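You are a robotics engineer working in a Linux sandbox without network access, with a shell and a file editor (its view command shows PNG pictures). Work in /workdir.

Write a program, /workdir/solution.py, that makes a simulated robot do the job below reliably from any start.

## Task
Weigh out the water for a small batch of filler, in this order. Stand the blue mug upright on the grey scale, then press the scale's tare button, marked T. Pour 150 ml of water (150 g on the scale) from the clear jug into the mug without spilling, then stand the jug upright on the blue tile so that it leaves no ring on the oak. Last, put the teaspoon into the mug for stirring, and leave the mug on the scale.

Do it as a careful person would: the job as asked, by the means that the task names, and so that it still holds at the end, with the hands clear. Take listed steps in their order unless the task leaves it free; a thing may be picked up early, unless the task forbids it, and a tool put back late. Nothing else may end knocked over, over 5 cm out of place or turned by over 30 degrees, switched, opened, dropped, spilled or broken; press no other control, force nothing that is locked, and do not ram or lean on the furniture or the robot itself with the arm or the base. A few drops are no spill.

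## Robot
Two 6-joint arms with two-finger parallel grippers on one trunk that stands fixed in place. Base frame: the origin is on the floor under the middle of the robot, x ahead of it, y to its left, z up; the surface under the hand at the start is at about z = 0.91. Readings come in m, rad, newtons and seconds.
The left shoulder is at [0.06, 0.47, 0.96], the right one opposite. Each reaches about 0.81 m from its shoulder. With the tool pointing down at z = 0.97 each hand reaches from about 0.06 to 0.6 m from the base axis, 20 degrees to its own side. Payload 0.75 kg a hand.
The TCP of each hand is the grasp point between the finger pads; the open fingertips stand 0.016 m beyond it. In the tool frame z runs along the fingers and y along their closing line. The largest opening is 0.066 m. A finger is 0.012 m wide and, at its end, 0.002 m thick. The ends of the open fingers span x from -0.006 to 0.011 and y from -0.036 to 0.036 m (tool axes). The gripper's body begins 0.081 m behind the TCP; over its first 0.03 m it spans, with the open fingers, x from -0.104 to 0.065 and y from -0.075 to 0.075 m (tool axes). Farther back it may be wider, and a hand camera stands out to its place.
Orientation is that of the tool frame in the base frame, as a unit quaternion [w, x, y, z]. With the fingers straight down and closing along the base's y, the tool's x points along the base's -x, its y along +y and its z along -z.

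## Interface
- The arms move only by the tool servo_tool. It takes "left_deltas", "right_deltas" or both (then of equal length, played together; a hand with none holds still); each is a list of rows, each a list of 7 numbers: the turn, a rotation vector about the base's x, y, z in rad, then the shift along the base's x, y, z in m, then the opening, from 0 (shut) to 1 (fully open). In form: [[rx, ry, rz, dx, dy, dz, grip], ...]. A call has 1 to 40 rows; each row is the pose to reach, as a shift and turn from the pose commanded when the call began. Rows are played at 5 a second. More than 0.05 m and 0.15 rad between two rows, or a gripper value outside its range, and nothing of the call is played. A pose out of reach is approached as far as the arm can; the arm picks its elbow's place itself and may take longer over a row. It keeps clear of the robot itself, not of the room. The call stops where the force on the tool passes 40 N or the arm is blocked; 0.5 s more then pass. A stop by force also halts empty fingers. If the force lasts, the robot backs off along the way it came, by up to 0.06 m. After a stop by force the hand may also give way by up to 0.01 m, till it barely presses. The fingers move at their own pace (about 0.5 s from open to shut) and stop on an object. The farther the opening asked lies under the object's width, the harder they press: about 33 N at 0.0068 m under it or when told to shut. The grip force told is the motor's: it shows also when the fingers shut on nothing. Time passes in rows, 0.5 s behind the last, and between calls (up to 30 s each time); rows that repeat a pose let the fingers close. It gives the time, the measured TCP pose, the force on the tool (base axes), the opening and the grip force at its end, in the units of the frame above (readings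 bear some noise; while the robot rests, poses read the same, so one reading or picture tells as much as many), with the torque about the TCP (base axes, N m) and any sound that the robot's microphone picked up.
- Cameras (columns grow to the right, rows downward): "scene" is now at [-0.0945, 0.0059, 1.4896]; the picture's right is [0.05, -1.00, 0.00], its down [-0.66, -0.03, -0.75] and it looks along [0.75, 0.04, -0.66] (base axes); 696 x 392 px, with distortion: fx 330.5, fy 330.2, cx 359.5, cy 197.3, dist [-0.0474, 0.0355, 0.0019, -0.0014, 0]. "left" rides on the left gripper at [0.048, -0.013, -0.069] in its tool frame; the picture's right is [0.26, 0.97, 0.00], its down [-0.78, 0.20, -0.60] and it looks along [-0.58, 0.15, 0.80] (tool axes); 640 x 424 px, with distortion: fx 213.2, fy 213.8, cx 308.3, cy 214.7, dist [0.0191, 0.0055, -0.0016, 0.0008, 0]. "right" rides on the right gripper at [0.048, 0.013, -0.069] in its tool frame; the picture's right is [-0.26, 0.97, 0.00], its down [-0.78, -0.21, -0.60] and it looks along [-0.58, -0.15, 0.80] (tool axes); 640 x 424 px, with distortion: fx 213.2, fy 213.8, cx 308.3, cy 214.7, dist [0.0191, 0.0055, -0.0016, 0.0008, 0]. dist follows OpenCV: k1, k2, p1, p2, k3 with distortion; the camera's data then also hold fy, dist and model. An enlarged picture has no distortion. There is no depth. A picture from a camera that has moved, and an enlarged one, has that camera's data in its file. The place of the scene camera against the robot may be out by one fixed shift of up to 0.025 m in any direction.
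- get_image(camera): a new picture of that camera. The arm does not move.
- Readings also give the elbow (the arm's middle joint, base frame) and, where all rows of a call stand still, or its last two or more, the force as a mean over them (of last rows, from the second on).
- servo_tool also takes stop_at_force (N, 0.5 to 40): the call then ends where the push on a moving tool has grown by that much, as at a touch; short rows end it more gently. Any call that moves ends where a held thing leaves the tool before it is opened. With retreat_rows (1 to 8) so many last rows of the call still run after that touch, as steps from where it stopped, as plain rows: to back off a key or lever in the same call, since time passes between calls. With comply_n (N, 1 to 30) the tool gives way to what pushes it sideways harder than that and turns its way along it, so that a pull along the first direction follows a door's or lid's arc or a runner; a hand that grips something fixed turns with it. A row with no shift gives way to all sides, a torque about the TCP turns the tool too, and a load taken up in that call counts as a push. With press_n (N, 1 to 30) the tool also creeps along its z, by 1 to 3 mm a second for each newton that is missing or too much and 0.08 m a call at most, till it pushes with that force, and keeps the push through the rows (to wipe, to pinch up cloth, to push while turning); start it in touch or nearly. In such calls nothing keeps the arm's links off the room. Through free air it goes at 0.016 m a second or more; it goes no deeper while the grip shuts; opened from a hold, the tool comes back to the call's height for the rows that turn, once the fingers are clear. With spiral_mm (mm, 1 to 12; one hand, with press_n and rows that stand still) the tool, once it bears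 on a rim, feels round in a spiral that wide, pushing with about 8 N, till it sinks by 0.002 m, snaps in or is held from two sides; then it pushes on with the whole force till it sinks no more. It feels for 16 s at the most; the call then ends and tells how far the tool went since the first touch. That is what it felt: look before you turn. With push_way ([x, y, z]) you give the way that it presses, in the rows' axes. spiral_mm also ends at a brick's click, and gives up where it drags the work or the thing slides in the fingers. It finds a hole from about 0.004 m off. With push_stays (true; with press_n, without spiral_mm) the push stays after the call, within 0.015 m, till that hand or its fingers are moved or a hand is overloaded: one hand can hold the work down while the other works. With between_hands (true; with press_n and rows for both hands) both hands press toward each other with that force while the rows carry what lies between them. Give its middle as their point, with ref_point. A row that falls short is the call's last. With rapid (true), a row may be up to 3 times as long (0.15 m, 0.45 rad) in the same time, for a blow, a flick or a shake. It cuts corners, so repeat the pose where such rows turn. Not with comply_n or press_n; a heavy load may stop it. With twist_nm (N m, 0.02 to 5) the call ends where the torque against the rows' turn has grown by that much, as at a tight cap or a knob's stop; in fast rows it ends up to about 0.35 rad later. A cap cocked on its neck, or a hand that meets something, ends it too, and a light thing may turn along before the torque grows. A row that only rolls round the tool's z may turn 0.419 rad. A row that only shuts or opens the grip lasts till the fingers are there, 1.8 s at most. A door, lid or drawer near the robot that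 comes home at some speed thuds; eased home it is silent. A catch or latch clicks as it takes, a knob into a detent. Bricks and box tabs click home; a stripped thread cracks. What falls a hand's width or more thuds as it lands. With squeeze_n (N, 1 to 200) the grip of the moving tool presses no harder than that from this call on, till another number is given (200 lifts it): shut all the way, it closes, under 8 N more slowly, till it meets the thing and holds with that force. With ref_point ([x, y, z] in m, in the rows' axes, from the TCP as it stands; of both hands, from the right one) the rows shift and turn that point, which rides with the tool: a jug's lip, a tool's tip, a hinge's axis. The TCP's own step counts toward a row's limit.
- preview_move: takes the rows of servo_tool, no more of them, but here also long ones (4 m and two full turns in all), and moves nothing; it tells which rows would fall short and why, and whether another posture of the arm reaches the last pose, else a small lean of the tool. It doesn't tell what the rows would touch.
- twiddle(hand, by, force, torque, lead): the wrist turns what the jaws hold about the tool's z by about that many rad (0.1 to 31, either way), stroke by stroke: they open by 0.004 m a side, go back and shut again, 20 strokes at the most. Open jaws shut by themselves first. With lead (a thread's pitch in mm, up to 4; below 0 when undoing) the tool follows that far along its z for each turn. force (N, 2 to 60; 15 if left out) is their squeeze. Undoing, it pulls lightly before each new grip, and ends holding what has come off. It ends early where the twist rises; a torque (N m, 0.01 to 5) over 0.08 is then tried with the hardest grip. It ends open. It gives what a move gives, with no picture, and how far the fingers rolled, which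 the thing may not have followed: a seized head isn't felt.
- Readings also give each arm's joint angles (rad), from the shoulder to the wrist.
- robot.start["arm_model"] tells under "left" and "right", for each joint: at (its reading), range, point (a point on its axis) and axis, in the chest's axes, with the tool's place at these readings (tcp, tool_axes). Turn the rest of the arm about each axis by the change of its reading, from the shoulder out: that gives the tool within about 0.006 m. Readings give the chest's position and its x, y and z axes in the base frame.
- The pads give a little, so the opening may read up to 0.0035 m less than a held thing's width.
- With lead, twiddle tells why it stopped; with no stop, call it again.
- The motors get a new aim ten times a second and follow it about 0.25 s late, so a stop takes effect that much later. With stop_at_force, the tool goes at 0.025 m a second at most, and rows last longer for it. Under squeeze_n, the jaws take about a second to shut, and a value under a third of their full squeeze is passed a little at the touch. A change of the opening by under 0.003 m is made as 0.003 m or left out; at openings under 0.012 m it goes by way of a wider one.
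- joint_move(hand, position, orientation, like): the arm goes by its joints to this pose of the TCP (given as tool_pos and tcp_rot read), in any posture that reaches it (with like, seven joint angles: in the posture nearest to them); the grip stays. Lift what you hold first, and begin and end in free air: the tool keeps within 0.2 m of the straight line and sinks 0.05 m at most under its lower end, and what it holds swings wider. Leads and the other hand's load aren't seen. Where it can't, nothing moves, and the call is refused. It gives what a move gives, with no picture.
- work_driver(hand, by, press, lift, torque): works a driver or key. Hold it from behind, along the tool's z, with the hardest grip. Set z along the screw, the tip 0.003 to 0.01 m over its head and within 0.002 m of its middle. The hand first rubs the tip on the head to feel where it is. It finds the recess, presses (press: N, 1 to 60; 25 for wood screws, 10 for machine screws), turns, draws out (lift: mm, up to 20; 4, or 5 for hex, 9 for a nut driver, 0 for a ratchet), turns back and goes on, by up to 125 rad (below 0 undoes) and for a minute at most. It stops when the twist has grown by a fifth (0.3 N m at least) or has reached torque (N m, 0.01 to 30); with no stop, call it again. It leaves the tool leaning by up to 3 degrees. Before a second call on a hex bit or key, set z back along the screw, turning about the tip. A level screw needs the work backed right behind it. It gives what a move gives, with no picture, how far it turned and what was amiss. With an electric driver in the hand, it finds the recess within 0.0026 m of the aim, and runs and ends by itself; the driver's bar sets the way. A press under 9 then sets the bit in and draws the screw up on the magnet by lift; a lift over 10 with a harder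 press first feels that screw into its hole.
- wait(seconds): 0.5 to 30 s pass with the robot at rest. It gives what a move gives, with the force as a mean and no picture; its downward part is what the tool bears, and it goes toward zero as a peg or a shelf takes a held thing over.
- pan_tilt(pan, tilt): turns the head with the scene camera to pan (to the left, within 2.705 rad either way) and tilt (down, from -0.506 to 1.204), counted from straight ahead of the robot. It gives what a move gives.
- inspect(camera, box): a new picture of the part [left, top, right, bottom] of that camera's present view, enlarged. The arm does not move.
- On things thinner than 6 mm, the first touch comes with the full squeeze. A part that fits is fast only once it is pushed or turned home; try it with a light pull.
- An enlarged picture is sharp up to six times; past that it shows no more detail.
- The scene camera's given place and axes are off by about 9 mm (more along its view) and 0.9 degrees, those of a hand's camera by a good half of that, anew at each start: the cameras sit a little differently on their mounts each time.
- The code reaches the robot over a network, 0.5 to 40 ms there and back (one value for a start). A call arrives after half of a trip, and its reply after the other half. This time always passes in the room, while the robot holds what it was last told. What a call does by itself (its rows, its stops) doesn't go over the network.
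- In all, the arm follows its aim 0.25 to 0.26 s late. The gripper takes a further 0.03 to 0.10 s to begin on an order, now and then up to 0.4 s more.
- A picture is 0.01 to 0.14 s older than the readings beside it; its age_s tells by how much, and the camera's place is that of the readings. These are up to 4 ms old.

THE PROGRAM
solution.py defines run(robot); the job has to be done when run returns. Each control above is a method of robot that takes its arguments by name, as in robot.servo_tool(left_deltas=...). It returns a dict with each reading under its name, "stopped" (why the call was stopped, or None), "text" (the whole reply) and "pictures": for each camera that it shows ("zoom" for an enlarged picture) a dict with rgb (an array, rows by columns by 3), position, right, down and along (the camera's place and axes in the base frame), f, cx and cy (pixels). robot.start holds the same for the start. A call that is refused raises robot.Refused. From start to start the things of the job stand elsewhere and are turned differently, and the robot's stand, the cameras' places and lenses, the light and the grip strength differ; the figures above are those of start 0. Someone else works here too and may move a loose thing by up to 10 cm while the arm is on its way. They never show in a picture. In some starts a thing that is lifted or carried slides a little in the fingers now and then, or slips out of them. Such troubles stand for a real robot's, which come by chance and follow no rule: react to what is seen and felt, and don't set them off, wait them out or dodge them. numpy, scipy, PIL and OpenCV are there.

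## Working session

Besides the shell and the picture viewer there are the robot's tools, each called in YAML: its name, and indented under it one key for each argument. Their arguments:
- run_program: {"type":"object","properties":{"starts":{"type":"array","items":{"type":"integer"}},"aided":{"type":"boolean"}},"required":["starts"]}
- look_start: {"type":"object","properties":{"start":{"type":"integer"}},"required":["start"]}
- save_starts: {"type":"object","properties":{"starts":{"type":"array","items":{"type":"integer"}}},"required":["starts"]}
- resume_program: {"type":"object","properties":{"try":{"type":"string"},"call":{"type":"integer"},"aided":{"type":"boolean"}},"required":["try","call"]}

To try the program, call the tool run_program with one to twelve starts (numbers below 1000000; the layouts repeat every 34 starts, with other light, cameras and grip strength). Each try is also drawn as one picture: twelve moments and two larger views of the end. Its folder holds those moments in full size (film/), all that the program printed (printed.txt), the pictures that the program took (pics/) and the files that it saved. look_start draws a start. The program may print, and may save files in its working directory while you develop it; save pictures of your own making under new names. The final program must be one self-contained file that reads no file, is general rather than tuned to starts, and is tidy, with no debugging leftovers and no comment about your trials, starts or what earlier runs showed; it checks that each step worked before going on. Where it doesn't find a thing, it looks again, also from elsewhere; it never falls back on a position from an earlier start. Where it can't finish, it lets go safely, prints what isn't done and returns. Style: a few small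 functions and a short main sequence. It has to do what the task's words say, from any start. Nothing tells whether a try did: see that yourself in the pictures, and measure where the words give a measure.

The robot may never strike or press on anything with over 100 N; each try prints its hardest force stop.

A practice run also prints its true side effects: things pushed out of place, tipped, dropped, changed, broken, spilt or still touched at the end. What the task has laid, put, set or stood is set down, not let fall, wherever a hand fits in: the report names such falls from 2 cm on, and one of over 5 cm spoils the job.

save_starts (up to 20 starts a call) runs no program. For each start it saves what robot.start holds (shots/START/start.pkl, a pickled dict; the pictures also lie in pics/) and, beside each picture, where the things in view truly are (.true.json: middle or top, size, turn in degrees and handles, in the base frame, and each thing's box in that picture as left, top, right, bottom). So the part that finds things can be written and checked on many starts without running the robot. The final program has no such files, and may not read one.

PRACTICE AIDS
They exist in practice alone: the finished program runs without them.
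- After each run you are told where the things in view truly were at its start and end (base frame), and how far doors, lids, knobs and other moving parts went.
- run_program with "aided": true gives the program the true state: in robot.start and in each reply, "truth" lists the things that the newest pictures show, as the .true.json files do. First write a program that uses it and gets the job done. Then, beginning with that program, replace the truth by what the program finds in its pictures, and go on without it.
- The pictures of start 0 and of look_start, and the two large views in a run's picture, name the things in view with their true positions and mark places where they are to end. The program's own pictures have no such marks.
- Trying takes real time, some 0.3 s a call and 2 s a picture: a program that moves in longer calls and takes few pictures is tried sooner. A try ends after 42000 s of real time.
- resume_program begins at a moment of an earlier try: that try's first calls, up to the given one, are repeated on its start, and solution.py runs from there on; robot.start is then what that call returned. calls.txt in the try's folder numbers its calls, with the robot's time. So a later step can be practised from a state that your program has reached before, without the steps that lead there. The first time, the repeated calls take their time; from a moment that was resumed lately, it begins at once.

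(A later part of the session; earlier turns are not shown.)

```bash
cd /workdir; cat parts/p6.py
```

```text
# ------------------------------------------------------------------------------------- planning
# An option is a triple of margin (m of room and reach to spare), merit and plan.

def best(options, what):
    """The plan with the highest score among those that have a margin at all."""
    margin, _, plan = top(options)
    if margin < 0:
        raise NoWay(f'there is no way to {what}')
    return plan


def top(options):
    """The option with the highest score, in which the first millimetres of margin count most."""
    def score(option):
        return option[1] + np.interp(option[0], [0, 0.008, 0.018, 0.035], [-0.05, 0.008, 0.018, 0.027])

    return max((option for option in options if option[0] > 0.002), default=(-1, 0, None), key=score)


# The tool's pose in the thing's frame, the opening to come with, and 1 to come in from above or 0 to come straight.
Grasp = namedtuple('Grasp', 'pose opening climb')


def grasps(name, kind):
    """Ways to hold a thing, with their merits."""
    if kind == 'loop':
        # With one finger through its handle, the full jug can't swing down.
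        return [(Grasp(tool((0.0785, 0, 0.076), side * (np.pi / 2 + skew), pitch) @ shift(z=0.016), 0.034, 0),
                 -0.03 * (pitch - 0.5) ** 2 - 0.01 * abs(skew - 0.15))
                for side, skew, pitch in grid((-1, 1), (0.15, 0.35), (0.35, 0.5, 0.7))]
    if kind == 'handle':
        # The fingers hold best where they cross the handle's upper corner.
        return [(Grasp(tool((0.044, 0, 0.072 - 0.023 * np.tan(pitch)), np.pi, pitch), 0.06, 1),
                 -0.004 - 0.14 * (pitch - 0.75) ** 2) for pitch in (0.6, 0.75, 0.9)]
    if kind == 'stem':
        return [(Grasp(tool((-0.03, 0, 0.001), turn, pitch), opening, 1), opening - 0.03 - 0.02 * abs(pitch - 1.5))
                for turn, pitch, opening in grid((0, np.pi), (1.4, 0.85, 1.0, 1.2, 1.57, 1.75), (0.03, 0.02))]
    # Only a flat hand reaches a far rim, and it can't dip in as deep.
    pitches = (0.9, 1.05, 1.2, 1.45) if kind == 'rim' else (0.4, 0.52, 0.64, 0.75)
    depths = np.interp(pitches, [0.4, 0.75], [0.008, 0.022])
    pinches = [(tool((0.0365, way * depth / 2 / np.tan(pitch), HEIGHT[name] - depth), way * np.pi / 2, pitch), pitch)
               for way, (pitch, depth) in product((-1, 1), zip(pitches, depths))]
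    return [(Grasp(rot('z', angle) @ pose, 0.03, 1), -0.2 * min(pitch - 1.25, 0) ** 2)
            for angle, (pose, pitch) in product(np.linspace(1.25, TURN - 1.25, 13), pinches)]


def backed(pose, distance, climb=1):
    """The pose from which the tool comes in: back along its fingers and, with climb, as far up."""
    way = np.array([0, 0, climb]) - pose[:3, 2]
    return shift(*(distance * way / size(way))) @ pose


def hover(arm, pose):
    """The pose, well within reach, from which the hand's camera has a good look at what the tool is to meet."""
    pose = shift(z=0.012) @ pose @ shift(z=-0.095)
    wrist = wrist_of(arm.side, pose)
    return shift(*wrist * min((REACH - 0.035) / size(wrist) - 1, 0)) @ pose


def outward(arm, pose):
    return heading(pose[:3, 3] - SHOULDER[arm.side])


def facing(arm, pose, hold):
    """The yaw of a thing at this pose with which the wrist that holds it lies between it and the shoulder."""
    return outward(arm, pose) - heading(-put(inv(hold), [0, 0, -HAND]))


def pick_room(arm, name, place, grasp):
    pose, things = place @ grasp.pose, {**arm.table.things, name: place}
    touched = (name, 'table', 'scale') if place[2, 3] > TABLE + 0.012 else (name, 'table')
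    poses = [pose, backed(pose, 0.035, grasp.climb), hover(arm, pose), shift(z=0.028) @ pose]
    return arm.room(poses, things, grasp.opening, touched)


def grips(arms, name, kinds, uses):
    """Options to take a thing so that each use, which gives options for an arm and a hold, has room too.

    No hold turns out quite as planned, so a use that leaves few options has little margin.
    """
    for arm, kind in product(arms, kinds):
        for grasp, merit in grasps(name, kind):
            margin = pick_room(arm, name, arm.table.things[name], grasp)
            for use in uses if margin > 0.002 else ():
                options = [option for option in use(arm, inv(grasp.pose)) if option[0] > 0.002]
                later, worth, _ = top(options)
                margin, merit = min(margin, later, 0.003 * len(options)), merit + worth
            yield margin, merit, (arm, grasp)


def passage(arm, name, hold, pose):
    """How easily the arm brings a thing straight from where it is to this pose of the tool."""
    start = arm.pose() if arm.load else shift(z=0.022) @ arm.table.things[name] @ inv(hold)
    way = [start] + between(start, pose, 0.07, 0.3)
    jump = np.abs(np.diff([solve(arm.side, pose) for pose in way], axis=0)).max()
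    return arm.ease(way[1:]) if jump < 0.9 and abs(gap(start, pose)[5]) < 2.9 else -1


def placings(name, places, support, arm, hold):
    """Options to set a thing down at one of these places, each a pair of pose and merit."""
    things = arm.table.things
    for place, merit in places:
        pose = place @ inv(hold)
        if arm.ease([pose]) > 0.002 and (ease := passage(arm, name, hold, shift(z=0.03) @ pose)) > 0.002:
            margin = arm.room([pose, shift(z=0.028) @ pose], things, 0.03, (support, 'table'), name, hold)
            sweep = gap(arm.pose() @ hold if arm.load else things[name], place)[5]
            yield min(margin, ease), merit - 0.002 * abs(sweep), place


def scale_places(table):
    """Places for the mug, with merits: near the scale's middle, in both arms' reach, clear of button and jug."""
    things, scale = table.things, table.things['scale']
    pourer, setter = sorted(table.arms, key=lambda arm: SHOULDER[arm.side] @ (things['mug'] - things['jug'])[:3, 3])
    jug_side = outward(pourer, scale) + 1.83 * np.sign(SHOULDER[pourer.side][1])
    options = list(presses(table.arms, without(things, 'mug')))
    margins = np.array([margin for margin, _, _ in options])
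    hands = np.array([np.vstack([arm.balls(pose, 0), arm.balls(backed(pose, 0.05), 0)]) for *_, (arm, pose) in options])

    def cost(place, weight=0):
        pouring, setting = (size((place[:3, 3] - SHOULDER[arm.side])[:2]) for arm in (pourer, setter))
        pressing = np.minimum(margins, clearance(hands, dict(mug=place))).max()
        return (size((place[:3, 3] - put(scale, [0, 0.012, 0]))[:2]) + 4 * max(pouring - 0.73, 0)
                + weight * max(setting - 0.63, 0) + 12 * max(0.01 - pressing, 0))

    def merit(place):
        off_controls = size(put(place, [0.07, 0, 0]) - put(scale, [BUTTON, DISPLAY])).min()
        under_jug = max(np.cos(heading(place[:, 0]) - jug_side) - 0.4, 0)
        return 0.2 * min(off_controls - 0.1, 0) - 0.04 * under_jug - 0.25 * cost(place)

    spots = grid(np.arange(-6, 7) * 0.007, np.arange(-4, 8) * 0.007, [HEIGHT['scale']])
    spots = [scale @ shift(*spot) @ rot('z', heading(spot - BUTTON)) for spot in spots if size(spot - BUTTON) > 0.085]
    chosen = {np.argmin([cost(spot, weight) for spot in spots]) for weight in (0, 1.4, 3)}
    places = [spots[k] @ rot('z', yaw) for k in chosen for yaw in np.arange(0, TURN, TURN / 24)]
    return [(place, merit(place)) for place in places]


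def tile_places(arm, hold):
    """Options to stand the jug on the tile."""
    tile = arm.table.things['tile']
    places = [(flat(*put(tile, [along, 0, 0])[:2], facing(arm, tile, hold) + swing, TABLE + HEIGHT['tile']),
               -0.3 * abs(along) - 0.005 * abs(swing))
              for along, swing in grid(np.arange(-2, 3) * 0.012, np.arange(-5, 6) * 0.2)]
    return placings('jug', places, 'tile', arm, hold)


def handy_places(arm, name, grasp):
    """Places on the table near a thing's own, with merits, the best first: where this grasp is easy, else nearer.

    A hand that holds a thing to one side of it has most freedom when it is turned to the other.
    """
    pose, hold, places = arm.table.things[name], inv(grasp.pose), []
    for pull, aside, swing in grid((-0.025, 0, 0.03, 0.07, 0.12), (-0.03, 0, 0.03), np.arange(-12, 13) * 0.25):
        spot = put(flat(*pose[:2, 3], outward(arm, pose)), [-pull, aside, 0])[:2]
        place = flat(*spot, facing(arm, pose, hold) - 7 * hold[1, 3] + swing)
        room, far = pick_room(arm, name, place, grasp), max(size(spot - SHOULDER[arm.side][:2]) - 0.66, 0)
        if spot[0] > WORKTOP[0][0] + 0.07:
            places.append((place, max(room, -0.02) - 0.012 * abs(swing) - 0.1 * np.hypot(pull, aside) - 0.5 * far))
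    return sorted(places, key=lambda entry: -entry[1])


def presses(arms, things):
    """Options to press the tare button with the lowest corner of the shut fingers."""
    button = things['scale'] @ shift(*BUTTON)
    for arm, swing, pitch, roll in product(arms, np.arange(-4, 5) * 0.3, np.arange(0.65, 1.6, 0.13), (0, -0.7, 0.7)):
        pose = tool(button[:3, 3], outward(arm, button) + swing, pitch, roll)
        pose = pose @ shift(*(np.tanh(4 * pose[2, :2]) * [0.004, 0.002]))
        margin = arm.room([pose, backed(pose, 0.05)], things, 0, ('scale', 'table'))
        yield margin, 0.012 * pitch - 0.003 * abs(roll), (arm, pose)


def pouring(arm, way, lip, tilt):
    """The jug's pose, tilted toward the heading way over the part of its rim at the angle lip from its handle."""
    mug = arm.table.things['mug']
    toward = SHOULDER[arm.side][:2] - mug[:2, 3]
    aim = mug[:2, 3] + toward / size(toward) * np.clip(size(toward) - 0.78, 0, 0.007)
    back = np.interp(tilt, [0, 0.6, 0.85], [0.062, 0.017, 0.003])
    steep = max(tilt, 0.6)
    over = (0.016 + (RADIUS['mug'] - min(back, 0.017)) * np.cos(steep)) / np.sin(steep)
    return (flat(*aim, way, mug[2, 3] + HEIGHT['mug'] + over) @ shift(-back) @ rot('y', tilt)
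            @ shift(-0.039, 0, -HEIGHT['jug']) @ rot('z', -lip))


def pour_poses(arm, way, lip, hold):
    return [pouring(arm, way, lip, tilt) @ inv(hold) for tilt in (0, 0.3, 0.6, 0.85, 1.15, 1.47)]


def apart(balls, others):
    return (size(balls[:, None, :3] - others[:, :3]) - balls[:, 3:] - others[:, 3]).min()


def swept(arm, hold, poses):
    """Balls round an arm and the jug in its hand, over these poses of the tool."""
    jug = [np.c_[put(pose @ hold, grid([0], [0], (0.02, 0.06, 0.1))), np.full(3, 0.047)] for pose in poses]
    return np.vstack(jug + [arm.balls(pose, 0.01) for pose in poses])


def sight(things, camera, balls):
    """By how much, up to 0.015 m, the lines from a camera to the display pass the things and these balls."""
    points = np.linspace(display_corners(things['scale']), camera[:3, 3], 50).reshape(-1, 3)
    lines = np.c_[points, np.zeros(len(points))]
    return min(clearance(lines, without(things, 'scale', 'jug')), apart(lines, balls), 0.015)


def pours(arm, hold):
    """Options to pour from the jug: way, lip, and whether the head camera sees the display meanwhile.

    The pour begins well short of full stretch, where lifting the jug would trip the force limit.
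    """
    things = arm.table.things
    for swing, lip in grid(np.arange(-6, 7) * 0.2, np.pi + np.arange(-3, 4) * 0.23):
        way = facing(arm, things['mug'], hold) + swing + lip
        poses = pour_poses(arm, way, lip, hold)
        if arm.ease(poses) > 0.002 and np.abs(np.diff([solve(arm.side, pose) for pose in poses], axis=0)).max() < 1.0:
            jug = np.vstack([put(pose @ hold, SKIN['jug']) for pose in poses])
            if clearance(np.c_[jug, np.zeros(len(jug))], dict(mug=things['mug'])) > 0.009:
                seen = max(sight(things, arm.table.wide.camera, swept(arm, hold, poses[2:])), 0)
                merit = 2 * seen - 0.02 * abs(lip - np.pi) - 0.003 * abs(swing)
                margin = min(arm.room(poses, things, 0.01, ('mug',), 'jug', hold), passage(arm, 'jug', hold, poses[0]),
                             arm.spare(poses[:1], 0.025))
                yield margin, merit, (way, lip, seen > 0.005)


def lookouts(arm, busy):
    """Options to watch the scale's display with a free hand, clear of the balls that the other one sweeps."""
    things = arm.table.things
    display = things['scale'] @ shift(*DISPLAY)
    for swing, pitch, distance in grid(np.arange(-4, 5) * 0.3, (0.6, 0.8, 1.0, 1.2), (0.17, 0.22, 0.28)):
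        pose = tool(display[:3, 3], outward(arm, display) + swing, pitch) @ shift(z=-distance)
        if arm.ease([pose]) > 0.002:
            margin = min(arm.room([pose], things, WIDEST), apart(arm.balls(pose, WIDEST), busy) - 0.02)
            merit = 3 * sight(things, pose @ arm.mount, busy) - 0.02 * arm.table.blind(pose @ arm.mount)
            yield margin, merit - 0.003 * abs(swing) - 0.01 * abs(pitch - 0.9), pose


def watched_pours(arm):
    """Options to pour from the jug as it is held: way, lip and, if the other hand must watch, what it has to avoid."""
    table = arm.table
    for margin, merit, (way, lip, seen) in pours(arm, arm.hold):
        if seen and not table.blind(table.wide.camera):
            yield margin, merit + 0.05, (way, lip, None)
        elif margin > 0.002:
            busy = swept(arm, arm.hold, pour_poses(arm, way, lip, arm.hold) + [arm.pose()])
            room, worth, _ = top(lookouts(arm.other(), busy))
            yield margin, merit + max(room + worth, 0) / 2, (way, lip, busy if room > 0 else None)


def dips(arm, hold):
    """Options to lower the spoon upright into the mug, each a way down until its bowl is just over the bottom.

    The bowl passes the rim on the near side, since its weight may have swung it away from the hand.
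    """
    things = arm.table.things
    mug = things['mug']
    for swing, lean in grid(np.arange(-4, 5) * 0.25, (-0.24, -0.12, 0, 0.12, 0.24)):
        axis = flat(*mug[:2, 3], outward(arm, mug) + swing, mug[2, 3] + 0.055)
        upright = rot('y', np.pi / 2 + lean) @ rot('x', np.pi) @ shift(-0.03, 0, -0.008) @ inv(hold)
        way = [axis @ shift((0.04 * lean - 0.014) * min(height / 0.06, 1), 0, height) @ upright
               for height in (0.11, 0.085, 0.06, 0.03, 0.014, 0)]
        fingers, hand = (clearance(part, dict(mug=mug)) for part in np.split(arm.balls(way[-1], 0.02), [8]))
        room = arm.room([*way[:4:2], way[-1], backed(way[-1], 0.05)], things, 0.02, ('mug', 'scale'), 'spoon', hold)
        yield min(room, fingers + 0.01, hand - 0.005), -0.003 * abs(swing) - 0.01 * abs(lean), way
```

```bash
cd /workdir; cat parts/p7.py
```

```text
# ------------------------------------------------------------------------------------- handling

def look_round(arm):
    """Bring a free hand to two views of the table and yield at each."""
    side = np.sign(SHOULDER[arm.side][1])
    ahead = outward(arm, arm.table.things.get('scale', flat(0.55, 0, 0)))
    arm.opening = WIDEST
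    for swing in (0.0, 0.5 * side):
        spot = put(flat(*SHOULDER[arm.side][:2], ahead - swing / 2), [0.42, 0, 0.225])
        arm.travel(tool(spot, ahead + swing, 1.15), 0.02)
        yield arm.look()


def seek(table, name):
    """Look for a thing near its last place, else anywhere, else with the hands' cameras; True if it was found."""
    if name in table.things and table.update(name) or table.search(name, table):
        return True
    for arm in table.arms:
        if not arm.load:
            found = any(table.search(name, arm) for _ in look_round(arm))
            arm.park()
            if found:
                return True
    return False


def find(table, name):
    if not seek(table, name):
        raise Trouble(f'the {name} was not found')


def confirm(arm, name):
    """With the hand close to a thing, make sure that it is still where the map has it."""
    pose = arm.table.things[name]
    views = [arm.table.zoom(hull_of(name, pose, 0.045), name), arm.look()]
    clear = views[:1] if arm.load in RADIUS else views
    shares = [(view, share) for view in clear for share in [match(view, name, pose)] if share is not None]
    faint = shares and np.mean([share for _, share in shares + shares[:1]]) < 0.3
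    if faint or any(share < 0.55 and strayed(view, name, pose, share) for view, share in shares[:1]):
        raise Trouble(f'the {name} is no longer where it was')
    return views


def take(arm, name, grasp):
    """Close in on a thing, grip it and lift it."""
    things, pose = arm.table.things, arm.table.things[name] @ grasp.pose
    arm.opening, arm.climb = grasp.opening, grasp.climb
    arm.travel(hover(arm, pose))
    views = confirm(arm, name)
    if name in HANDLE:
        turned = spin(views, name, things[name], 0.09)
        if abs(gap(things[name], turned)[5]) > 0.16:
            things[name] = turned
            raise Trouble(f'the handle of the {name} points elsewhere')
    arm.follow([backed(pose, 0.035, arm.climb)], 0.01)
    confirm(arm, name)
    if name == 'spoon':
        arm.descend(pose)
        arm.relax()
        arm.grip(grasp.opening)
    else:
        arm.follow([pose], 0.01)
    confirm(arm, name)
    arm.grip(0)
    if not 0.001 < arm.width() < 0.018:
        arm.grip(grasp.opening)
        if name == 'spoon':
            del things[name]
        raise Trouble(f'the {arm.side} hand has missed the {name}')
    arm.home = things.pop(name)
    arm.load, arm.hold = name, inv(grasp.pose) if name == 'spoon' else inv(arm.pose()) @ arm.home
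    arm.hoist()
    if name in RADIUS and (arm.pose() @ arm.hold)[2, 2] < np.cos(0.4):
        raise Slid(f'the {name} hangs askew in the {arm.side} hand')


def release(arm, opening):
    arm.load = None
    arm.relax()
    arm.grip(opening)
    arm.follow([backed(arm.pose(), 0.075, arm.climb)], 0.01, 0.03)
    arm.climb = 1


def set_down(arm, place, support=None, within=None):
    """Stand the load at a place and let go; given a distance within, set it again where it is farther off."""
    table, name = arm.table, arm.load
    arm.travel(shift(z=0.02) @ place @ inv(arm.hold))
    if support:
        confirm(arm, support)
    if arm.track() > 0.012:
        arm.travel(shift(z=0.02) @ place @ inv(arm.hold))
    for again in (True, True, False):
        arm.descend(place @ inv(arm.hold))
        if not (again and within) or abs((arm.pose() @ arm.hold)[2, 3] - place[2, 3]) > 0.008:
            break
        view = table.zoom(hull_of(name, place, 0.04))
        seen, share = refine(view, name, place, [0.006, 0.006, 0, 0.04, 0.04, 0.05], [7, 4, 3, 2, 2])
        if share < 0.4 or size((seen - place)[:2, 3]) < within:
            break
        arm.hold = inv(arm.pose()) @ seen
        arm.relax()
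        arm.follow([shift(z=0.016) @ arm.pose()], 0.008, 0.006)
    table.things[name] = place
    release(arm, 0.034)


def bring_round(table, name, grasp):
    """Set a thing down again so that it is handier for this grasp; a vessel is lifted by its rim."""
    for arm in sorted(table.arms, key=lambda arm: size(table.things[name][:3, 3] - SHOULDER[arm.side])):
        places = handy_places(arm, name, grasp)
        change = gap(table.things[name], places[0][0])
        if size(change[:3]) < 0.02 and size(change[3:]) < 0.3:
            return

        def turnings(arm, hold):
            return islice((entry for entry in placings(name, places, 'table', arm, hold) if entry[0] > 0.002), 6)

        plan = top(grips([arm], name, ['rim', 'far rim'] if name in RADIUS else ['stem'], [turnings]))[2]
        if plan:
            take(arm, name, plan[1])
            set_down(arm, best(turnings(arm, arm.hold), f'turn the {name}'))
            arm.park()
            return find(table, name)


def fetch(table, name, kinds, uses):
    """Get a thing into a hand, held in one of these ways so that it can be put to these uses. Gives the arm.

    Each hold of it that has proved useless raises the margin below which it is brought round first.
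    """
    for arm in table.arms:
        if arm.load == name:
            return arm
    find(table, name)
    options, ways = list(grips(table.arms, name, kinds, uses)), grasps(name, kinds[0])
    wanted = 0.01 + 0.02 * table.useless_holds.count(name)
    for enough, (grasp, _) in ((wanted, ways[0]), (0.002, ways[len(ways) // 2])):
        if max(margin for margin, _, _ in options) < enough and not (name == 'jug' and table.wet):
            bring_round(table, name, grasp)
            options = list(grips(table.arms, name, kinds, uses))
    arm, grasp = best(options, f'take the {name}')
    take(arm, name, grasp)
    return arm


def read_scale(table, eyes, clearness=0.78):
    """The grams on the display, read by the first eye that can; that eye is put first."""
    scale, cameras = table.things['scale'], []
    for eye in list(eyes):
        view = eye.zoom(display_corners(scale, 0.016), finest=2500)
        share, grams = read_display(view, scale)
        if share > clearness and grams > table.grams - 8:
            eyes.sort(key=lambda other: other is not eye)
            return grams
        cameras.append(view.camera[:3, 3])
    table.blind_spots += cameras
    raise Trouble("the scale can't be read")


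def watch(arm, busy):
    """Bring a free hand to where its camera sees the display well, clear of these balls. Gives the reading."""
    arm.opening = WIDEST
    for clearness in (0.88, 0.86, 0.83, 0.78):
        arm.travel(best(lookouts(arm, busy), 'see the display'), 0.02)
        arm.look()
        with suppress(Trouble):
            return read_scale(arm.table, [arm], clearness)
    raise Trouble("the scale can't be read")


def weigh(table):
    """Read the scale while both hands are free and parked, by a hand's camera if the head can't."""
    with suppress(Trouble):
        return read_scale(table, [table])
    arm = max(table.arms, key=lambda arm: sum(top(lookouts(arm, arm.other().balls()))[:2]))
    grams = watch(arm, arm.other().balls())
    arm.park()
    return grams


def stream(arm, pose_at, tilt, eyes):
    """Tilt the jug on steadily and tip it back just in time. Gives the steepest tilt.

    The flow is kept brisk to the end, since a slow one runs down the outside of the jug.
    """
    table, before, pause = arm.table, arm.table.grams, np.inf
    pace = np.clip((TARGET - before) / 15, 0.5, 1)
    try:
        while pause > 0.92:
            tilt += pace * TILT_STEP
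            if tilt > 1.6:
                raise Trouble('the jug has run dry')
            arm.play([arm.joints_for(pose_at(tilt))])
            if pause == np.inf:
                arm.settle(0.005)
            table.grams = read_scale(table, eyes)
            if table.grams > before + 1:
                pause = ((TARGET - table.grams) / pace - AFTERFLOW) / EBB
        time.sleep(max(pause, 0))
    finally:
        if arm.load:
            arm.play([arm.joints_for(pose_at(tilt - back)) for back in (0.11, 0.2)])
    return tilt


# ---------------------------------------------------------------------------------------- steps

def survey(table):
    """find the things"""
    for arm in table.arms:
        arm.park()
    table.face()
    for name in ('scale', 'mug', 'jug', 'tile'):
        find(table, name)
        if name in ('scale', 'tile') and table.views:
            table.level()
    table.search('cup', table)
    table.search('spoon', table)
    for arm in table.arms:
        list(look_round(arm))
        arm.park()


def stand_mug(table):
    """stand the mug on the scale"""
    find(table, 'scale')
    if not stands_on(table, 'mug'):
        settings = partial(placings, 'mug', scale_places(table), 'scale')
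        arm = fetch(table, 'mug', ['handle', 'rim'], [settings])
        set_down(arm, best(settings(arm, arm.hold), 'reach the scale'), 'scale')
        arm.park()
    if not stands_on(table, 'mug'):
        raise Trouble('the mug is not on the scale')


def stands_on(table, name, inset=0.029):
    """True if a vessel's middle lies over its base, at least this far from the edge."""
    find(table, name)
    return lies_on(BASE[name], table.things[BASE[name]], table.things[name][:3, 3], inset)


def tare(table):
    """tare the scale"""
    stand_mug(table)
    for push in (2.5, 5, 9):
        arm, pose = best(presses(table.arms, table.things), 'press the tare button')
        arm.opening = 0
        arm.travel(backed(pose, 0.05))
        confirm(arm, 'scale')
        arm.follow([shift(z=0.014) @ pose])
        confirm(arm, 'scale')
        arm.descend(pose, push)
        arm.follow([shift(z=0.02) @ pose, backed(pose, 0.07)], within=0.03)
        arm.park()
        if weigh(table) == 0:
            return
    raise Trouble('the scale does not show zero')


def pour(table):
    """pour the water"""
    find(table, 'mug')
    arm = fetch(table, 'jug', ['loop'], [pours, tile_places])
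    find(table, 'mug')
    way, lip, busy = best(watched_pours(arm), 'pour')
    eyes, steepest = [table, arm], 0.6

    def pose_at(tilt):
        return pouring(arm, way, lip, tilt) @ inv(arm.hold)

    if busy is not None:
        watch(arm.other(), busy)
        eyes.insert(0, arm.other())
    arm.travel(pose_at(0))
    confirm(arm, 'mug')
    arm.check_hold()
    try:
        arm.follow([pose_at(tilt) for tilt in (0.2, 0.4, 0.55)], 0.012)
        table.grams = read_scale(table, eyes)
        while table.grams < TARGET - 5:
            arm.check_hold()
            if not arm.reaches(pose_at(1.3)):
                raise NoWay(f'the {arm.side} wrist has no room to tilt the jug')
            table.wet = True
            arm.follow([pose_at(max(steepest - 0.12, 0.6))], 0.012, 0.003)
            steepest = stream(arm, pose_at, max(steepest - 0.1, 0.6), eyes)
            table.reply = table.robot.wait(seconds=1.5)
            table.grams = read_scale(table, eyes)
    finally:
        if arm.load:
            tilt = np.arccos(min((arm.pose() @ arm.hold)[2, 2], 1))
            arm.follow([pose_at(tilt * k) for k in (0.8, 0.6, 0.4, 0.2, 0)], within=0.01)
    if busy is not None:
        arm.other().park()


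def stand_jug(table):
    """stand the jug on the tile"""
    find(table, 'tile')
    for inset in (0.0325, 0.0325, 0.0305):
        if 'jug' in table.things and stands_on(table, 'jug', inset):
            return
        arm = fetch(table, 'jug', ['loop'], [tile_places])
        set_down(arm, best(tile_places(arm, arm.hold), 'reach the tile'), 'tile', 0.0025)
        arm.park()
    if not stands_on(table, 'jug', 0.0265):
        raise Trouble('the jug is not on the tile')


def add_spoon(table):
    """put the teaspoon into the mug"""
    find(table, 'mug')
    if 'spoon' not in table.things and holds_spoon(table):
        return
    arm = fetch(table, 'spoon', ['stem'], [dips])
    way = best(dips(arm, arm.hold), 'reach into the mug')
    arm.travel(way[0])
    confirm(arm, 'mug')
    try:
        for pose in way[:4]:
            arm.follow([pose], 0.008, 0.004)
    except Trouble:
        arm.follow(way[:1], 0.01, 0.02)
        raise
    with suppress(Stopped):
        for pose in way[4:]:
            arm.follow([pose], 0.008, 0.004)
    release(arm, 0.024)
    arm.park()
    if not (stands_on(table, 'mug') and holds_spoon(table)):
        raise Trouble('the spoon is not in the mug')


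def holds_spoon(table):
    """True if the scale bears the spoon, and not on its bare plate."""
    return weigh(table) > table.grams + 15 and not table.search('spoon', table, anywhere=False)


def put_back(arm):
    """Stand the load where it came from; a wet jug goes on the tile.

    A vessel that has swung so far that the hand would have to point upward is left to rock onto its foot.
    """
    table, name = arm.table, arm.load
    arm.track()
    arm.hoist()
    if name == 'jug' and table.wet:
        set_down(arm, best(tile_places(arm, arm.hold), 'reach the tile'), 'tile', 0.0025)
    else:
        lean = max(np.arcsin((arm.home @ inv(arm.hold))[2, 2]) - 0.05, 0)
        set_down(arm, arm.home @ shift(-0.036) @ rot('y', -lean) @ shift(0.036))
        table.things[name] = arm.home


def recover(table, trouble):
    """Put back what is held, but for a wet jug that sits well, clear the hands away and map the table anew."""
    for arm in table.arms:
        if arm.load and isinstance(trouble, NoWay):
            table.useless_holds.append(arm.load)
        if arm.load and (isinstance(trouble, (Slid, NoWay)) or not (arm.load == 'jug' and table.wet)):
            put_back(arm)
        elif not arm.load and arm.pose()[2, 3] < TABLE + 0.2:
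            release(arm, max(arm.opening, 0.03))
        if not arm.load:
            arm.park()
    for name in list(table.things):
        if not table.update(name):
            table.search(name, table)


def let_go(arm):
    """Put down what is still held, in its place if there is a way and else right below, and clear the hand away."""
    for _ in range(2):
        with suppress(Exception):
            if arm.load:
                put_back(arm)
    with suppress(Exception):
        if arm.load:
            arm.descend(shift(z=-arm.headroom()) @ arm.pose())
    with suppress(Exception):
        if arm.load or arm.pose()[2, 3] < TABLE + 0.2:
            release(arm, 0.034)
        arm.park()


def attempt(step, table):
    """Try a step a few times; True once it is done."""
    last = None
    for _ in range(8):
        try:
            if last:
                recover(table, last)
            step(table)
            return True
        except Exception as trouble:
            print(f'Trying to {step.__doc__}: {trouble}.')
            last = trouble
    return False


def run(robot):
    table = Table(robot)
    for side in ('left', 'right'):
        Arm(robot, side, table)
    steps = [survey, stand_mug, tare, pour, stand_jug, add_spoon]
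    while steps and attempt(steps[0], table):
        del steps[0]
    if steps:
        for arm in table.arms:
            let_go(arm)
        print('Not done:', '; '.join(step.__doc__ for step in steps))
    else:
        print(f'Done, with {table.grams} g of water in the mug.')
```

```bash
cd /workdir; cat parts/p3.py; cat dev/lay.py dev/t60.py dev/t93.py
```

```text
# -------------------------------------------------------------------------------------- the map

BLUENESS = dict(mug=(1.6, 9), scale=(0.25, 1.0), jug=(0.52, 1.2), tile=(0.7, 1.8), cup=(0.1, 0.7))
WORKTOP = (0.2, -0.56), (0.92, 0.5)
OVER_MUG = np.vstack([arc(0.04, 0.095, 16), arc(0.075, 0.155, 16)])  # where a spoon may stick out of it


def hull_of(name, pose, more=0.004):
    """Points that enclose a thing."""
    if name in RADIUS:
        points = np.vstack([arc(RADIUS[name] + more, z, 16) for z in (0, HEIGHT[name] + more)])
    else:
        points = grid(*[(-k - more, k + more) for k in HALF[name]], (0, HEIGHT[name]))
    return put(pose, points)


def lies_on(name, pose, points, inset=0.0):
    return (np.abs(put(inv(pose), points)[..., :2]) < np.array(HALF[name]) - inset).all(-1)


def without(things, *names):
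    return {name: pose for name, pose in things.items() if name not in names}


def likeness(view, name):
    """For each pixel, from 0 to 1, how much it looks like the thing and not like oak."""
    if name == 'spoon':
        light = view.colour[..., 0]
        fine = np.abs(light - cv2.GaussianBlur(light, (0, 0), view.focal[0] / 300))
        return np.clip(cv2.GaussianBlur(fine, (0, 0), view.focal[0] / 500) / 0.08, 0, 1)
    blue = view.colour[..., 1] - view.oak
    low, high = BLUENESS[name]
    return np.clip(np.minimum((blue - low) / 0.3 + 0.5, (high - blue) / 0.3 + 0.5), 0, 1)


def scan(view, name, spots):
    """The few likeliest poses of a thing among these spots of the table, with their scores."""
    image = (2 * likeness(view, name) - 1) * (view.mask == 0)
    inside, beside = patch_of(name)
    if len(spots):
        spots = spots[view.sample(image, view.project(spots + inside.mean(0) * [0, 0, 1]))[:, 0] > -0.2]
    if not len(spots):
        return []
    if name in RADIUS:
        yaws = heading((view.camera[:3, 3] - spots).T)[None]
    else:
        yaws = np.arange(0, TURN if name == 'spoon' else np.pi, 0.09)[:, None].repeat(len(spots), 1)
    weights = np.r_[np.full(len(inside), 0.5 / len(inside)), np.full(len(beside), -0.5 / len(beside))]
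    turned = (np.vstack([inside, beside]) @ Rotation.from_rotvec(row[:, None] * [0, 0, -1]).as_matrix() for row in yaws)
    votes = (view.sample(image, view.project(spots[:, None] + points)) * weights for points in turned)
    scores = np.array([(vote + (name == 'tile') * 1.5 * np.minimum(vote, 0)).sum(1) for vote in votes])
    found, floor = [], max(0.2, scores.max() - 0.2)
    while scores.max() > floor and len(found) < 3:
        row, k = np.unravel_index(scores.argmax(), scores.shape)
        found.append((scores.max(), shift(*spots[k]) @ rot('z', yaws[row, k]) @ shift(-0.048 * (name == 'spoon'))))
        scores[:, size(spots - spots[k]) < 0.06] = 0
    return found


def slide(view, name, pose):
    """Move a rough pose over the table to where its edges agree best with the picture."""
    steps = grid(np.arange(-18, 19), np.arange(-9, 10), *[[0]] * 4) * 0.0035
    poses = [pose @ rot('z', turn) for turn in ([0] if name in RADIUS else np.arange(-3, 4) * 0.045)]
    edges = np.vstack([edges_of(name, turned, view.camera, False) + steps[:, None] for turned in poses])
    row, k = divmod(view.agreement(*view.trace(edges), 2).argmax(), len(steps))
    return nudge(poses[row], steps[k])


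def spin(views, name, pose, bonus=0.0):
    """Turn a pose on the spot until handle or display lies where the pictures show it; bonus favours staying."""
    poses = [pose @ rot('z', turn) for turn in np.arange(0, TURN, np.pi if name == 'scale' else 0.03)]
    count = 2 * len(HANDLE[name]) if name in HANDLE else sum(map(len, SCALE_FACE))
    guesses = [np.array([edges_of(name, turned, view.camera)[-count:] for turned in poses]) for view in views]
    scores = sum(view.agreement(*view.trace(edges), 1.2, 0.22) for view, edges in zip(views, guesses))
    scores[0] += bonus
    return poses[scores.argmax()]


def refine(view, name, pose, spread, reaches, handle=True):
    """Fit a thing's pose, free within spread, to the picture. Gives it with the share of matching edges."""
    def model(x, _):
        return view.camera, edges_of(name, nudge(pose, x), view.camera, handle)

    step, share, *_ = fit_edges([view], model, np.array(spread) + 1e-6, reaches)
    return nudge(pose, step), share


def locate(view, name, pose, lift=0.0):
    """From a rough pose of a thing on the table to the exact one, with the share of matching edges."""
    spread = [0.02, 0.02, lift, 0, 0, 0.2]
    pose, share = refine(view, name, slide(view, name, pose), spread, [10, 8, 6, 4, 3, 2] if lift else [4, 3, 2], False)
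    if name in ('scale', *HANDLE):
        pose, share = refine(view, name, spin([view], name, pose), spread, [3, 2, 2])
    return pose, share


def match(view, name, pose):
    """The share of a thing's edges that the picture shows at this pose; None if too few are in sight."""
    if view.shows(view.project(edges_of(name, pose, view.camera)[:, :3])).sum() < 30:
        return None
    return refine(view, name, pose, [0.001] * 3 + [0, 0, 0.02], [3, 2])[1]


def strayed(view, name, pose, share):
    """True if the picture shows a thing a little way off, and clearly better than with this share at this pose."""
    found, better = locate(view, name, pose)
    return better > max(share + 0.12, 0.4) and size((found - pose)[:2, 3]) > 0.009


# The display's digits 0 to 9 and its g, as bitmaps of 26 rows by 16 columns.
GLYPHS = np.unpackbits(np.frombuffer(bytes.fromhex(
    '07e00ff81ffc1e3c3c1e3c1e3c1e3c1e3c1e3c1e3c1e3c1e3c1e3c1e3c1e3c1e1e3c1ffc0ff807f0000000000000000000000000'
    '03e00fe01fe03fe039e001e001e001e001e001e001e001e001e001e001e001e003e03ffe3fff3ffe000000000000000000000000'
    '07f01ffc1ffc3e3e3c1e181e001e003e007c00fc01f803f007c00f801f003e003e007ffe7fff7ffe000000000000000000000000'
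    '0ff01ff83ffc7c3e783e001e003e003c03f803f003f801fc003e001e781e781e7e3e3ffe1ffc0ff0000000000000000000000000'
    '007c00fc01fc01fc03fc03fc073c0f3c0e3c1c3c3c3c383c787c7fff7fff7fff003c003c003c0038000000000000000000000000'
    '1ffc3ffe3ffe3e003c003c003c003ff83ffc3ffe3e3e001f001f000f001f7c1e3e3e3ffe1ffc07f0000000000000000000000000'
    '03f00ff81ffc1f3e3e1c3c003c003ce07ff87ffc7e3e7c1e7c1e3c1f3c1e3c1e1e3e1ffe0ffc07f0000000000000000000000000'
    '3ffe7ffe3ffe001e001e003c0078007800f000f001e001e003c003c007c007800780078007800700000000000000000000000000'
    '07f01ffc3ffc3e3e3c1e3c1e3c1e3e3e0ffc0ff81ffc3e3e3c1e7c1f7c1f7c1f3c1e3ffe1ffc0ff8000000000000000000000000'
    '07f01ff81ffc3e3e3c1e7c1e7c1e7c1e3c1f3e3f3fff1fff0fde001e001e1c1e3e3c3ffc1ff80fe0000000000000000000000000'
    '000000000000000000001fce3ffe3e7e7c3e781e781e781e781e781e781e781e7c3e3ffe3ffe0f9e001e001e3c3e3ffc1ff80ff0'
), np.uint8)).reshape(11, 26, 16).astype(np.float32)


def display_corners(scale, more=0.0):
    return put(scale, DISPLAY + grid((-0.026 - more, 0.026 + more), (-0.008 - more, 0.008 + more), [0]))


def read_display(view, scale):
    """The share of the display's ink that the best reading explains, and that reading in grams."""
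    grey, readings = cv2.GaussianBlur(view.rgb.mean(2, dtype=np.float32) + 1, (0, 0), 0.5), []
    glyphs = [cv2.GaussianBlur(glyph, (0, 0), 0.7, borderType=cv2.BORDER_CONSTANT) for glyph in GLYPHS]
    for count, cell in ((1, 0.000757), (2, 0.000757), (3, 0.000695)):
        spots = np.dstack(np.meshgrid(np.arange(104) - 51.5, 26.5 - np.arange(54), 0)) * cell + DISPLAY
        face = view.sample(grey, view.project(put(scale, spots)))
        ink = 1 - face / cv2.morphologyEx(face, cv2.MORPH_CLOSE, np.ones((9, 9)))
        ink /= np.percentile(ink[14:-14, 14:-14], 96) + 1e-3
        gains = np.array([2 * cv2.matchTemplate(ink, glyph, cv2.TM_CCORR) - np.sum(glyph ** 2) for glyph in glyphs])
        first = 25 - 8 * count
        digits = np.array([gains[:10, :, first + 16 * k:][..., :29] for k in range(count)])
        gain = digits.max(1).sum(0) + gains[10, :, first + 16 * count + 9:][:, :29]
        row, column = np.unravel_index(gain.argmax(), gain.shape)
        share = gain.max() / (np.sum(ink[row:row + 26, column:column + 76] ** 2) + 1)
        readings.append((share, int(''.join(map(str, digits[:, :, row, column].argmax(1))))))
    return max(readings)


class Table:
    """The places of the things, as the head camera sees them, and the state of the work."""

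    def __init__(self, robot):
        self.robot, self.things, self.views, self.arms = robot, {}, {}, []
        self.correction, self.wide, self.reply = np.eye(4), None, robot.start
        self.wet, self.grams, self.blind_spots, self.useless_holds = False, 0, [], []

    def blind(self, camera):
        """How often the display could not be read from about there."""
        return sum(size(spot - camera[:3, 3]) < 0.09 for spot in self.blind_spots)

    def face(self):
        self.robot.pan_tilt(pan=0.0, tilt=0.75)
        self.wide = View(self.robot.get_image(camera='scene')['pictures']['scene'])
        self.wide.camera = self.correction @ self.wide.camera
        self.wide.find_oak()

    def zoom(self, points, name=None, finest=950):
        """An enlarged picture of these points, in which all that may cover the named thing is masked."""
        view = View(self.robot.inspect(camera='scene', box=self.wide.box_round(points))['pictures']['zoom'], finest)
        view.camera, view.oak = self.correction @ view.camera, self.wide.oak
        for other, pose in without(self.things, name).items():
            if name and other in RADIUS and size(pose[:2, 3]) < size(points.mean(0)[:2]) + 0.1:
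                view.hide(hull_of(other, pose))
        if name == 'spoon':
            self.hide_lookalikes(view)
        for arm in self.arms:
            view.hide_balls(arm.balls())
            if name and arm.load not in (None, name):
                view.hide(hull_of(arm.load, arm.pose() @ arm.hold))
        return view

    def hide_lookalikes(self, view):
        """Mask the handles and the scale's rim and controls, which are as thin and shiny as the spoon."""
        marks = edges_of('scale', self.things['scale'], view.camera)[:, :3]
        view.hide_balls(np.c_[marks, np.full(len(marks), 0.005)])
        view.hide(display_corners(self.things['scale']))
        for name in HANDLE.keys() & self.things.keys():
            view.hide_balls(np.c_[put(self.things[name], HANDLE[name]), np.full(len(HANDLE[name]), 0.008)])

    def search(self, name, eye, anywhere=True):
        """Look for a thing anywhere or on its base, with the head or a hand as the eye; True if it was found."""
        overview = eye.zoom(grid(*zip(*WORKTOP), [TABLE, TABLE + 0.1]), name)
        spots = grid(*[np.arange(*span, 0.005 if name == 'spoon' else 0.008) for span in zip(*WORKTOP)], [TABLE])
        spots = spots[overview.shows(overview.project(spots + [0, 0, HEIGHT[name] / 2]))]
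        rivals = {other: pose for other, pose in without(self.things, name).items()
                  if BASE.get(name) != other and BASE.get(other) != name}
        for other, pose in rivals.items():
            overview.hide(hull_of(other, pose))
        if name == 'spoon' and self.wet:
            overview.hide(put(self.things['mug'], OVER_MUG))
        if BASE.get(name) in self.things:
            on_base = lies_on(BASE[name], self.things[BASE[name]], spots)
            spots = (spots + on_base[:, None] * [0, 0, HEIGHT[BASE[name]]])[on_base | anywhere]
        found = []
        for score, rough in scan(overview, name, spots):
            view = eye.zoom(hull_of(name, rough, 0.05 if name in HANDLE else 0.02), name)
            pose, share = locate(view, name, rough, 0 if self.views else 0.03)
            clear = share > dict(cup=0.6, spoon=0.48).get(name, 0.36)
            free = clearance(np.c_[pose[None, :3, 3], 0.01], rivals) > 0
            if clear and free and (anywhere or lies_on(BASE[name], self.things[BASE[name]], pose[:3, 3])):
                found.append((score + share, pose, view))
        if found:
            _, self.things[name], view = max(found, key=lambda entry: entry[0])
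            if eye is self:
                self.views.setdefault(name, view)
        return bool(found)

    def update(self, name):
        """Find a thing again near where it was; True if it is there."""
        pose, margin = self.things[name], 0.05 if name in HANDLE else 0.02
        view = self.zoom(hull_of(name, pose, margin), name)
        if match(view, name, pose) is None:
            return True
        pose, share = refine(view, name, pose, [0.004, 0.004, 0, 0, 0, 0.04], [5, 3, 2, 2])
        elsewhere, better = locate(view, name, pose)
        if better > max(share + (0.1 if size((elsewhere - pose)[:2, 3]) > 0.003 else 0.18), 0.36):
            pose, share = locate(self.zoom(hull_of(name, elsewhere, margin), name), name, elsewhere)
        if share > 0.36:
            self.things[name] = pose
        return share > 0.36

    def level(self):
        """Correct the head camera's height and tilt so that the things have their known sizes."""
        names = [name for name in self.views if name not in ('cup', 'spoon')]
        views, pivot = [self.views[name] for name in names], shift(0.55, 0, TABLE)
        lift = np.mean([self.things[name][2, 3] for name in names]) - TABLE

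        def change(x):
            return nudge(pivot, np.r_[0, 0, x[0] - lift, x[1:3], 0]) @ inv(pivot)

        def placed(x, i):
            return shift(*x[3 + 3 * i:5 + 3 * i], -lift) @ self.things[names[i]] @ rot('z', x[5 + 3 * i])

        def model(x, i):
            camera = change(x) @ views[i].camera
            return camera, edges_of(names[i], placed(x, i), camera)

        x = fit_edges(views, model, [0.02, 0.015, 0.015] + [0.03, 0.03, 0.1] * len(names), [4, 3, 2, 2])[0]
        self.things.update({name: placed(x, i) for i, name in enumerate(names)})
        self.correction = change(x) @ self.correction
        for view in views + [self.wide]:
            view.camera = change(x) @ view.camera
import sys; sys.path.insert(0,'/workdir/dev')
import json,glob,numpy as np
from vis import truepose
NAMES={'mug':'mug','batch scale':'scale','gauging jug':'jug','navy wall tile':'tile','teaspoon':'spoon'}
def layout(s):
    d=json.load(open(f'/workdir/shots/{s}/pics/000_scene.true.json'))
    d=d if isinstance(d,list) else d.get('things',d)
    return {NAMES[t['name']]:truepose(t) for t in d if t['name'] in NAMES}
if __name__=='__main__':
    for s in range(20):
        L=layout(s); print(s,' '.join('%s(%.2f %.2f %4d)'%(k,*L[k][:2,3],np.degrees(np.arctan2(L[k][1,0],L[k][0,0]))) for k in('mug','scale','jug','tile','spoon') if k in L))
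"""kinematic dry run of all steps with the real planners; optional mover"""
import sys; sys.path.insert(0,'/workdir/dev')
import sol, time, os; os.nice(5)
from sol import *
from lay import layout
class Tb:
    def update(s,n): return True
    def search(s,n,e,**k): return n in s.things
    def blind(s,c): return 0
class Dummy(Arm):
    def __init__(s,side,table):
        s.side,s.table=side,table; s.drift,s.offset=Drift(side),np.zeros(6); s.load=None; s.hold=np.eye(4); s.mount=shift(.048,0,-.069)
        s.goal=solve(side,tool([0.3,0.52*np.sign(SHOULDER[side][1]),1.175],0,1.25)); s.opening=WIDEST; s.climb=1
    def reading(s): return links(s.side,s.goal)[2]
    def width(s): return max(s.opening,0.006)
    def play(s,goals,*a,**k):
        if s.load in RADIUS and len(goals)>5 and s.table.note:
            f=[1000*(put(links(s.side,g)[2]@s.hold,SKIN[s.load])[:,2].min()-TABLE) for g in goals]
            s.table.out.append('n%d %.0f/%.0f'%(len(f),np.mean(f),max(f))); s.table.falls+=f
            s.table.paths.append((s.load,[links(s.side,g)[2]@s.hold for g in goals],dict(s.table.things)))
        s.goal=goals[-1]
    def travel(s,t,*a):
        s.table.note=True
        try: Arm.travel(s,t,*a)
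        finally: s.table.note=False
    def settle(s,*a): pass
    def descend(s,pose,push=0): s.goal=s.joints_for(pose)
    def look(s): pass
    def track(s): return 0
sol.confirm=lambda *a:[]; sol.spin=lambda v,n,p,*a:p; sol.TARGET=0; sol.read_scale=lambda *a:0; sol.weigh=lambda t:0; sol.holds_spoon=lambda t:True
sol.refine=lambda v,n,p,*a:(p,1)
_take=sol.take
def take(a,n,g):
    a.table.out.append('%s %s p%.2f%s'%(a.side[0],n,np.arcsin(-g.pose[2,2]),' loop%+.2f'%heading(g.pose[:,2]) if not g.climb else '')); _take(a,n,g)
sol.take=take
_best=sol.best
def best(o,what):
    o=list(o); m=top(o)[0]; M.append('%s:%.0f'%(what.split()[0][:2]+what.split()[-1][:2],1000*m)) if m<0.007 else 0
    return _best(o,what)
sol.best=best; M=[]
def overlap(T,name):
    pts=put(T[name],SKIN[name]); return clearance(np.c_[pts,np.zeros(len(pts))],without(T,name))<0.004
LAY=[layout(k) for k in range(20)]
def points(n,P): return put(P,SKIN[n] if n in SKIN else SCALE_TOP if n=='scale' else TILE_TOP)
def mixed(s,rng):
    while True:
        c=LAY[s]['scale'][:2,3]+rng.normal(size=2)*0.015; T={'scale':flat(*c,rng.uniform(0,TURN) if rng.random()<.5 else rng.normal(-1.57,.2))}
        for n in('mug','jug','tile','spoon'):
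            L=LAY[rng.integers(20)]; T[n]=flat(*(c+L[n][:2,3]-L['scale'][:2,3]+rng.normal(size=2)*0.01),rng.uniform(0,TURN))
        ok=all(clearance(np.c_[p,np.zeros(len(p))],without(T,n))>0.02 and p[:,0].min()>0.21 for n in T for p in [points(n,T[n])*[1,1,0]+[0,0,TABLE]])
        if ok and size((T['tile'][:3,3]-SHOULDER['left'])[:2])<0.78 and size((T['mug'][:3,3]-SHOULDER['right'])[:2])<0.72: return T
def one(job):
    s,seed=job; rng=np.random.default_rng(seed*100+s)
    t=Tb(); t.things=T=mixed(s,rng) if seed and sys.argv[2]=='mix' else layout(s); T['cup']=flat(T['scale'][0,3]+0.19,T['scale'][1,3]-0.09,0)
    if clearance(np.r_[T['cup'][:3,3]+[0,0,.01],.045][None],without(T,'cup'))<0: del T['cup']
    t.arms=[Dummy('left',t),Dummy('right',t)]; t.out=[]; t.falls=[]; t.paths=[]; t.note=False; t.wet=False; t.useless_holds=[]; t.grams=0; t.zoom=lambda *a:None
    t.wide=Tb(); t.wide.camera=shift(-.09,0,1.49); t0=time.time(); moved=''
    if seed and sys.argv[2]=='mix': moved=' '.join('%s(%.2f %.2f %.0f)'%(n[:2],*P[:2,3],np.degrees(heading(P[:,0]))) for n,P in T.items() if n!='cup')
    elif seed:
        name=sys.argv[2].split(',')[seed%len(sys.argv[2].split(','))]; old=T[name]
        for _ in range(100):
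            a=rng.uniform(0,TURN); d=rng.uniform(0.04,0.1); T[name]=shift(d*np.cos(a),d*np.sin(a))@old@rot('z',rng.uniform(-.25,.25))
            if not overlap(T,name) and T[name][0,3]>0.25: break
        moved='%s(%.3f %.3f %.0f)'%(name,*T[name][:2,3],np.degrees(heading(T[name][:,0])))
    res='ok'; M.clear()
    for step in (stand_mug,tare,pour,stand_jug,add_spoon):
        try: step(t)
        except Trouble as e: res='FAIL %s: %s'%(step.__name__,e); break
    if 'mug' in T: t.out.append('off %.0f %.0f'%tuple(1000*put(inv(T['scale']),T['mug'][:3,3])[:2]))
    if not seed or res!='ok' or len(sys.argv)>3 and M: print('%2d/%d'%(s,seed),moved,res,', '.join(t.out) if not seed else '',M,'%.0fs'%(time.time()-t0),flush=True)
    return res=='ok',t.falls,t.paths
if __name__=='__main__':
    from multiprocessing import Pool
    import pickle
    seeds=eval(sys.argv[1]); R=Pool(2).map(one,[(s,k) for k in seeds for s in range(20)],1)
    f=np.concatenate([r[1] for r in R]); print(sum(r[0] for r in R),'of',len(R),'falls mean %.0f >50: %.2f >70: %.2f n %.0f'%(f.mean(),(f>50).mean(),(f>70).mean(),len(f)/len(R)))
    pickle.dump(R,open('/tmp/paths.pkl','wb'))
import sys,glob,re; sys.path.insert(0,'dev')
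from sol import *; import dbg
seen={}; ims=[]
for d in sorted(glob.glob('runs/0[3-9]*_start*')):
    s=int(d.split('start')[1]); ps=sorted(glob.glob(d+'/pics/00[1-9]_scene.png'))
    if not ps or seen.get(s%34,0)>=2: continue
    v=View(dbg.picture(ps[0])); 
    if abs(v.camera[1,2])>0.04: continue
    seen[s%34]=seen.get(s%34,0)+1
    v.find_oak(); xs=np.arange(0.1,0.7,0.004); out=[]
    for y0,y1 in((-0.45,-0.2),(-0.15,0.15)):
        ys=np.arange(y0,y1,0.01); px=v.project(grid(xs,ys,[TABLE]))
        b=np.median((v.sample(v.colour,px)[:,0,1]-v.oak).reshape(len(xs),-1),1)
        k=np.where(b[xs<0.5]>0.25)[0]; k=k[-1] if len(k) else 0
        out.append('%.0f (in %.2f out %.2f)'%(1000*xs[k],b[k+4:k+30].max(),b[max(k-8,0):max(k-2,1)].min()))
    print(s%34,d[5:],*out)
```

save_starts:
  starts: [20,21,22,23,24,25,26,27,28,29,30,31]

```text
shots/20: start.pkl, pics/000_scene.true.json, pics/000_right.true.json, pics/000_left.true.json
shots/21: start.pkl, pics/000_scene.true.json, pics/000_right.true.json, pics/000_left.true.json
shots/22: start.pkl, pics/000_scene.true.json, pics/000_right.true.json, pics/000_left.true.json
shots/23: start.pkl, pics/000_scene.true.json, pics/000_right.true.json, pics/000_left.true.json
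shots/24: start.pkl, pics/000_scene.true.json, pics/000_right.true.json, pics/000_left.true.json
shots/25: start.pkl, pics/000_scene.true.json, pics/000_right.true.json, pics/000_left.true.json
shots/26: start.pkl, pics/000_scene.true.json, pics/000_right.true.json, pics/000_left.true.json
shots/27: start.pkl, pics/000_scene.true.json, pics/000_right.true.json, pics/000_left.true.json
shots/28: start.pkl, pics/000_scene.true.json, pics/000_right.true.json, pics/000_left.true.json
shots/29: start.pkl, pics/000_scene.true.json, pics/000_right.true.json, pics/000_left.true.json
shots/30: start.pkl, pics/000_scene.true.json, pics/000_right.true.json, pics/000_left.true.json
shots/31: start.pkl, pics/000_scene.true.json, pics/000_right.true.json, pics/000_left.true.json
```

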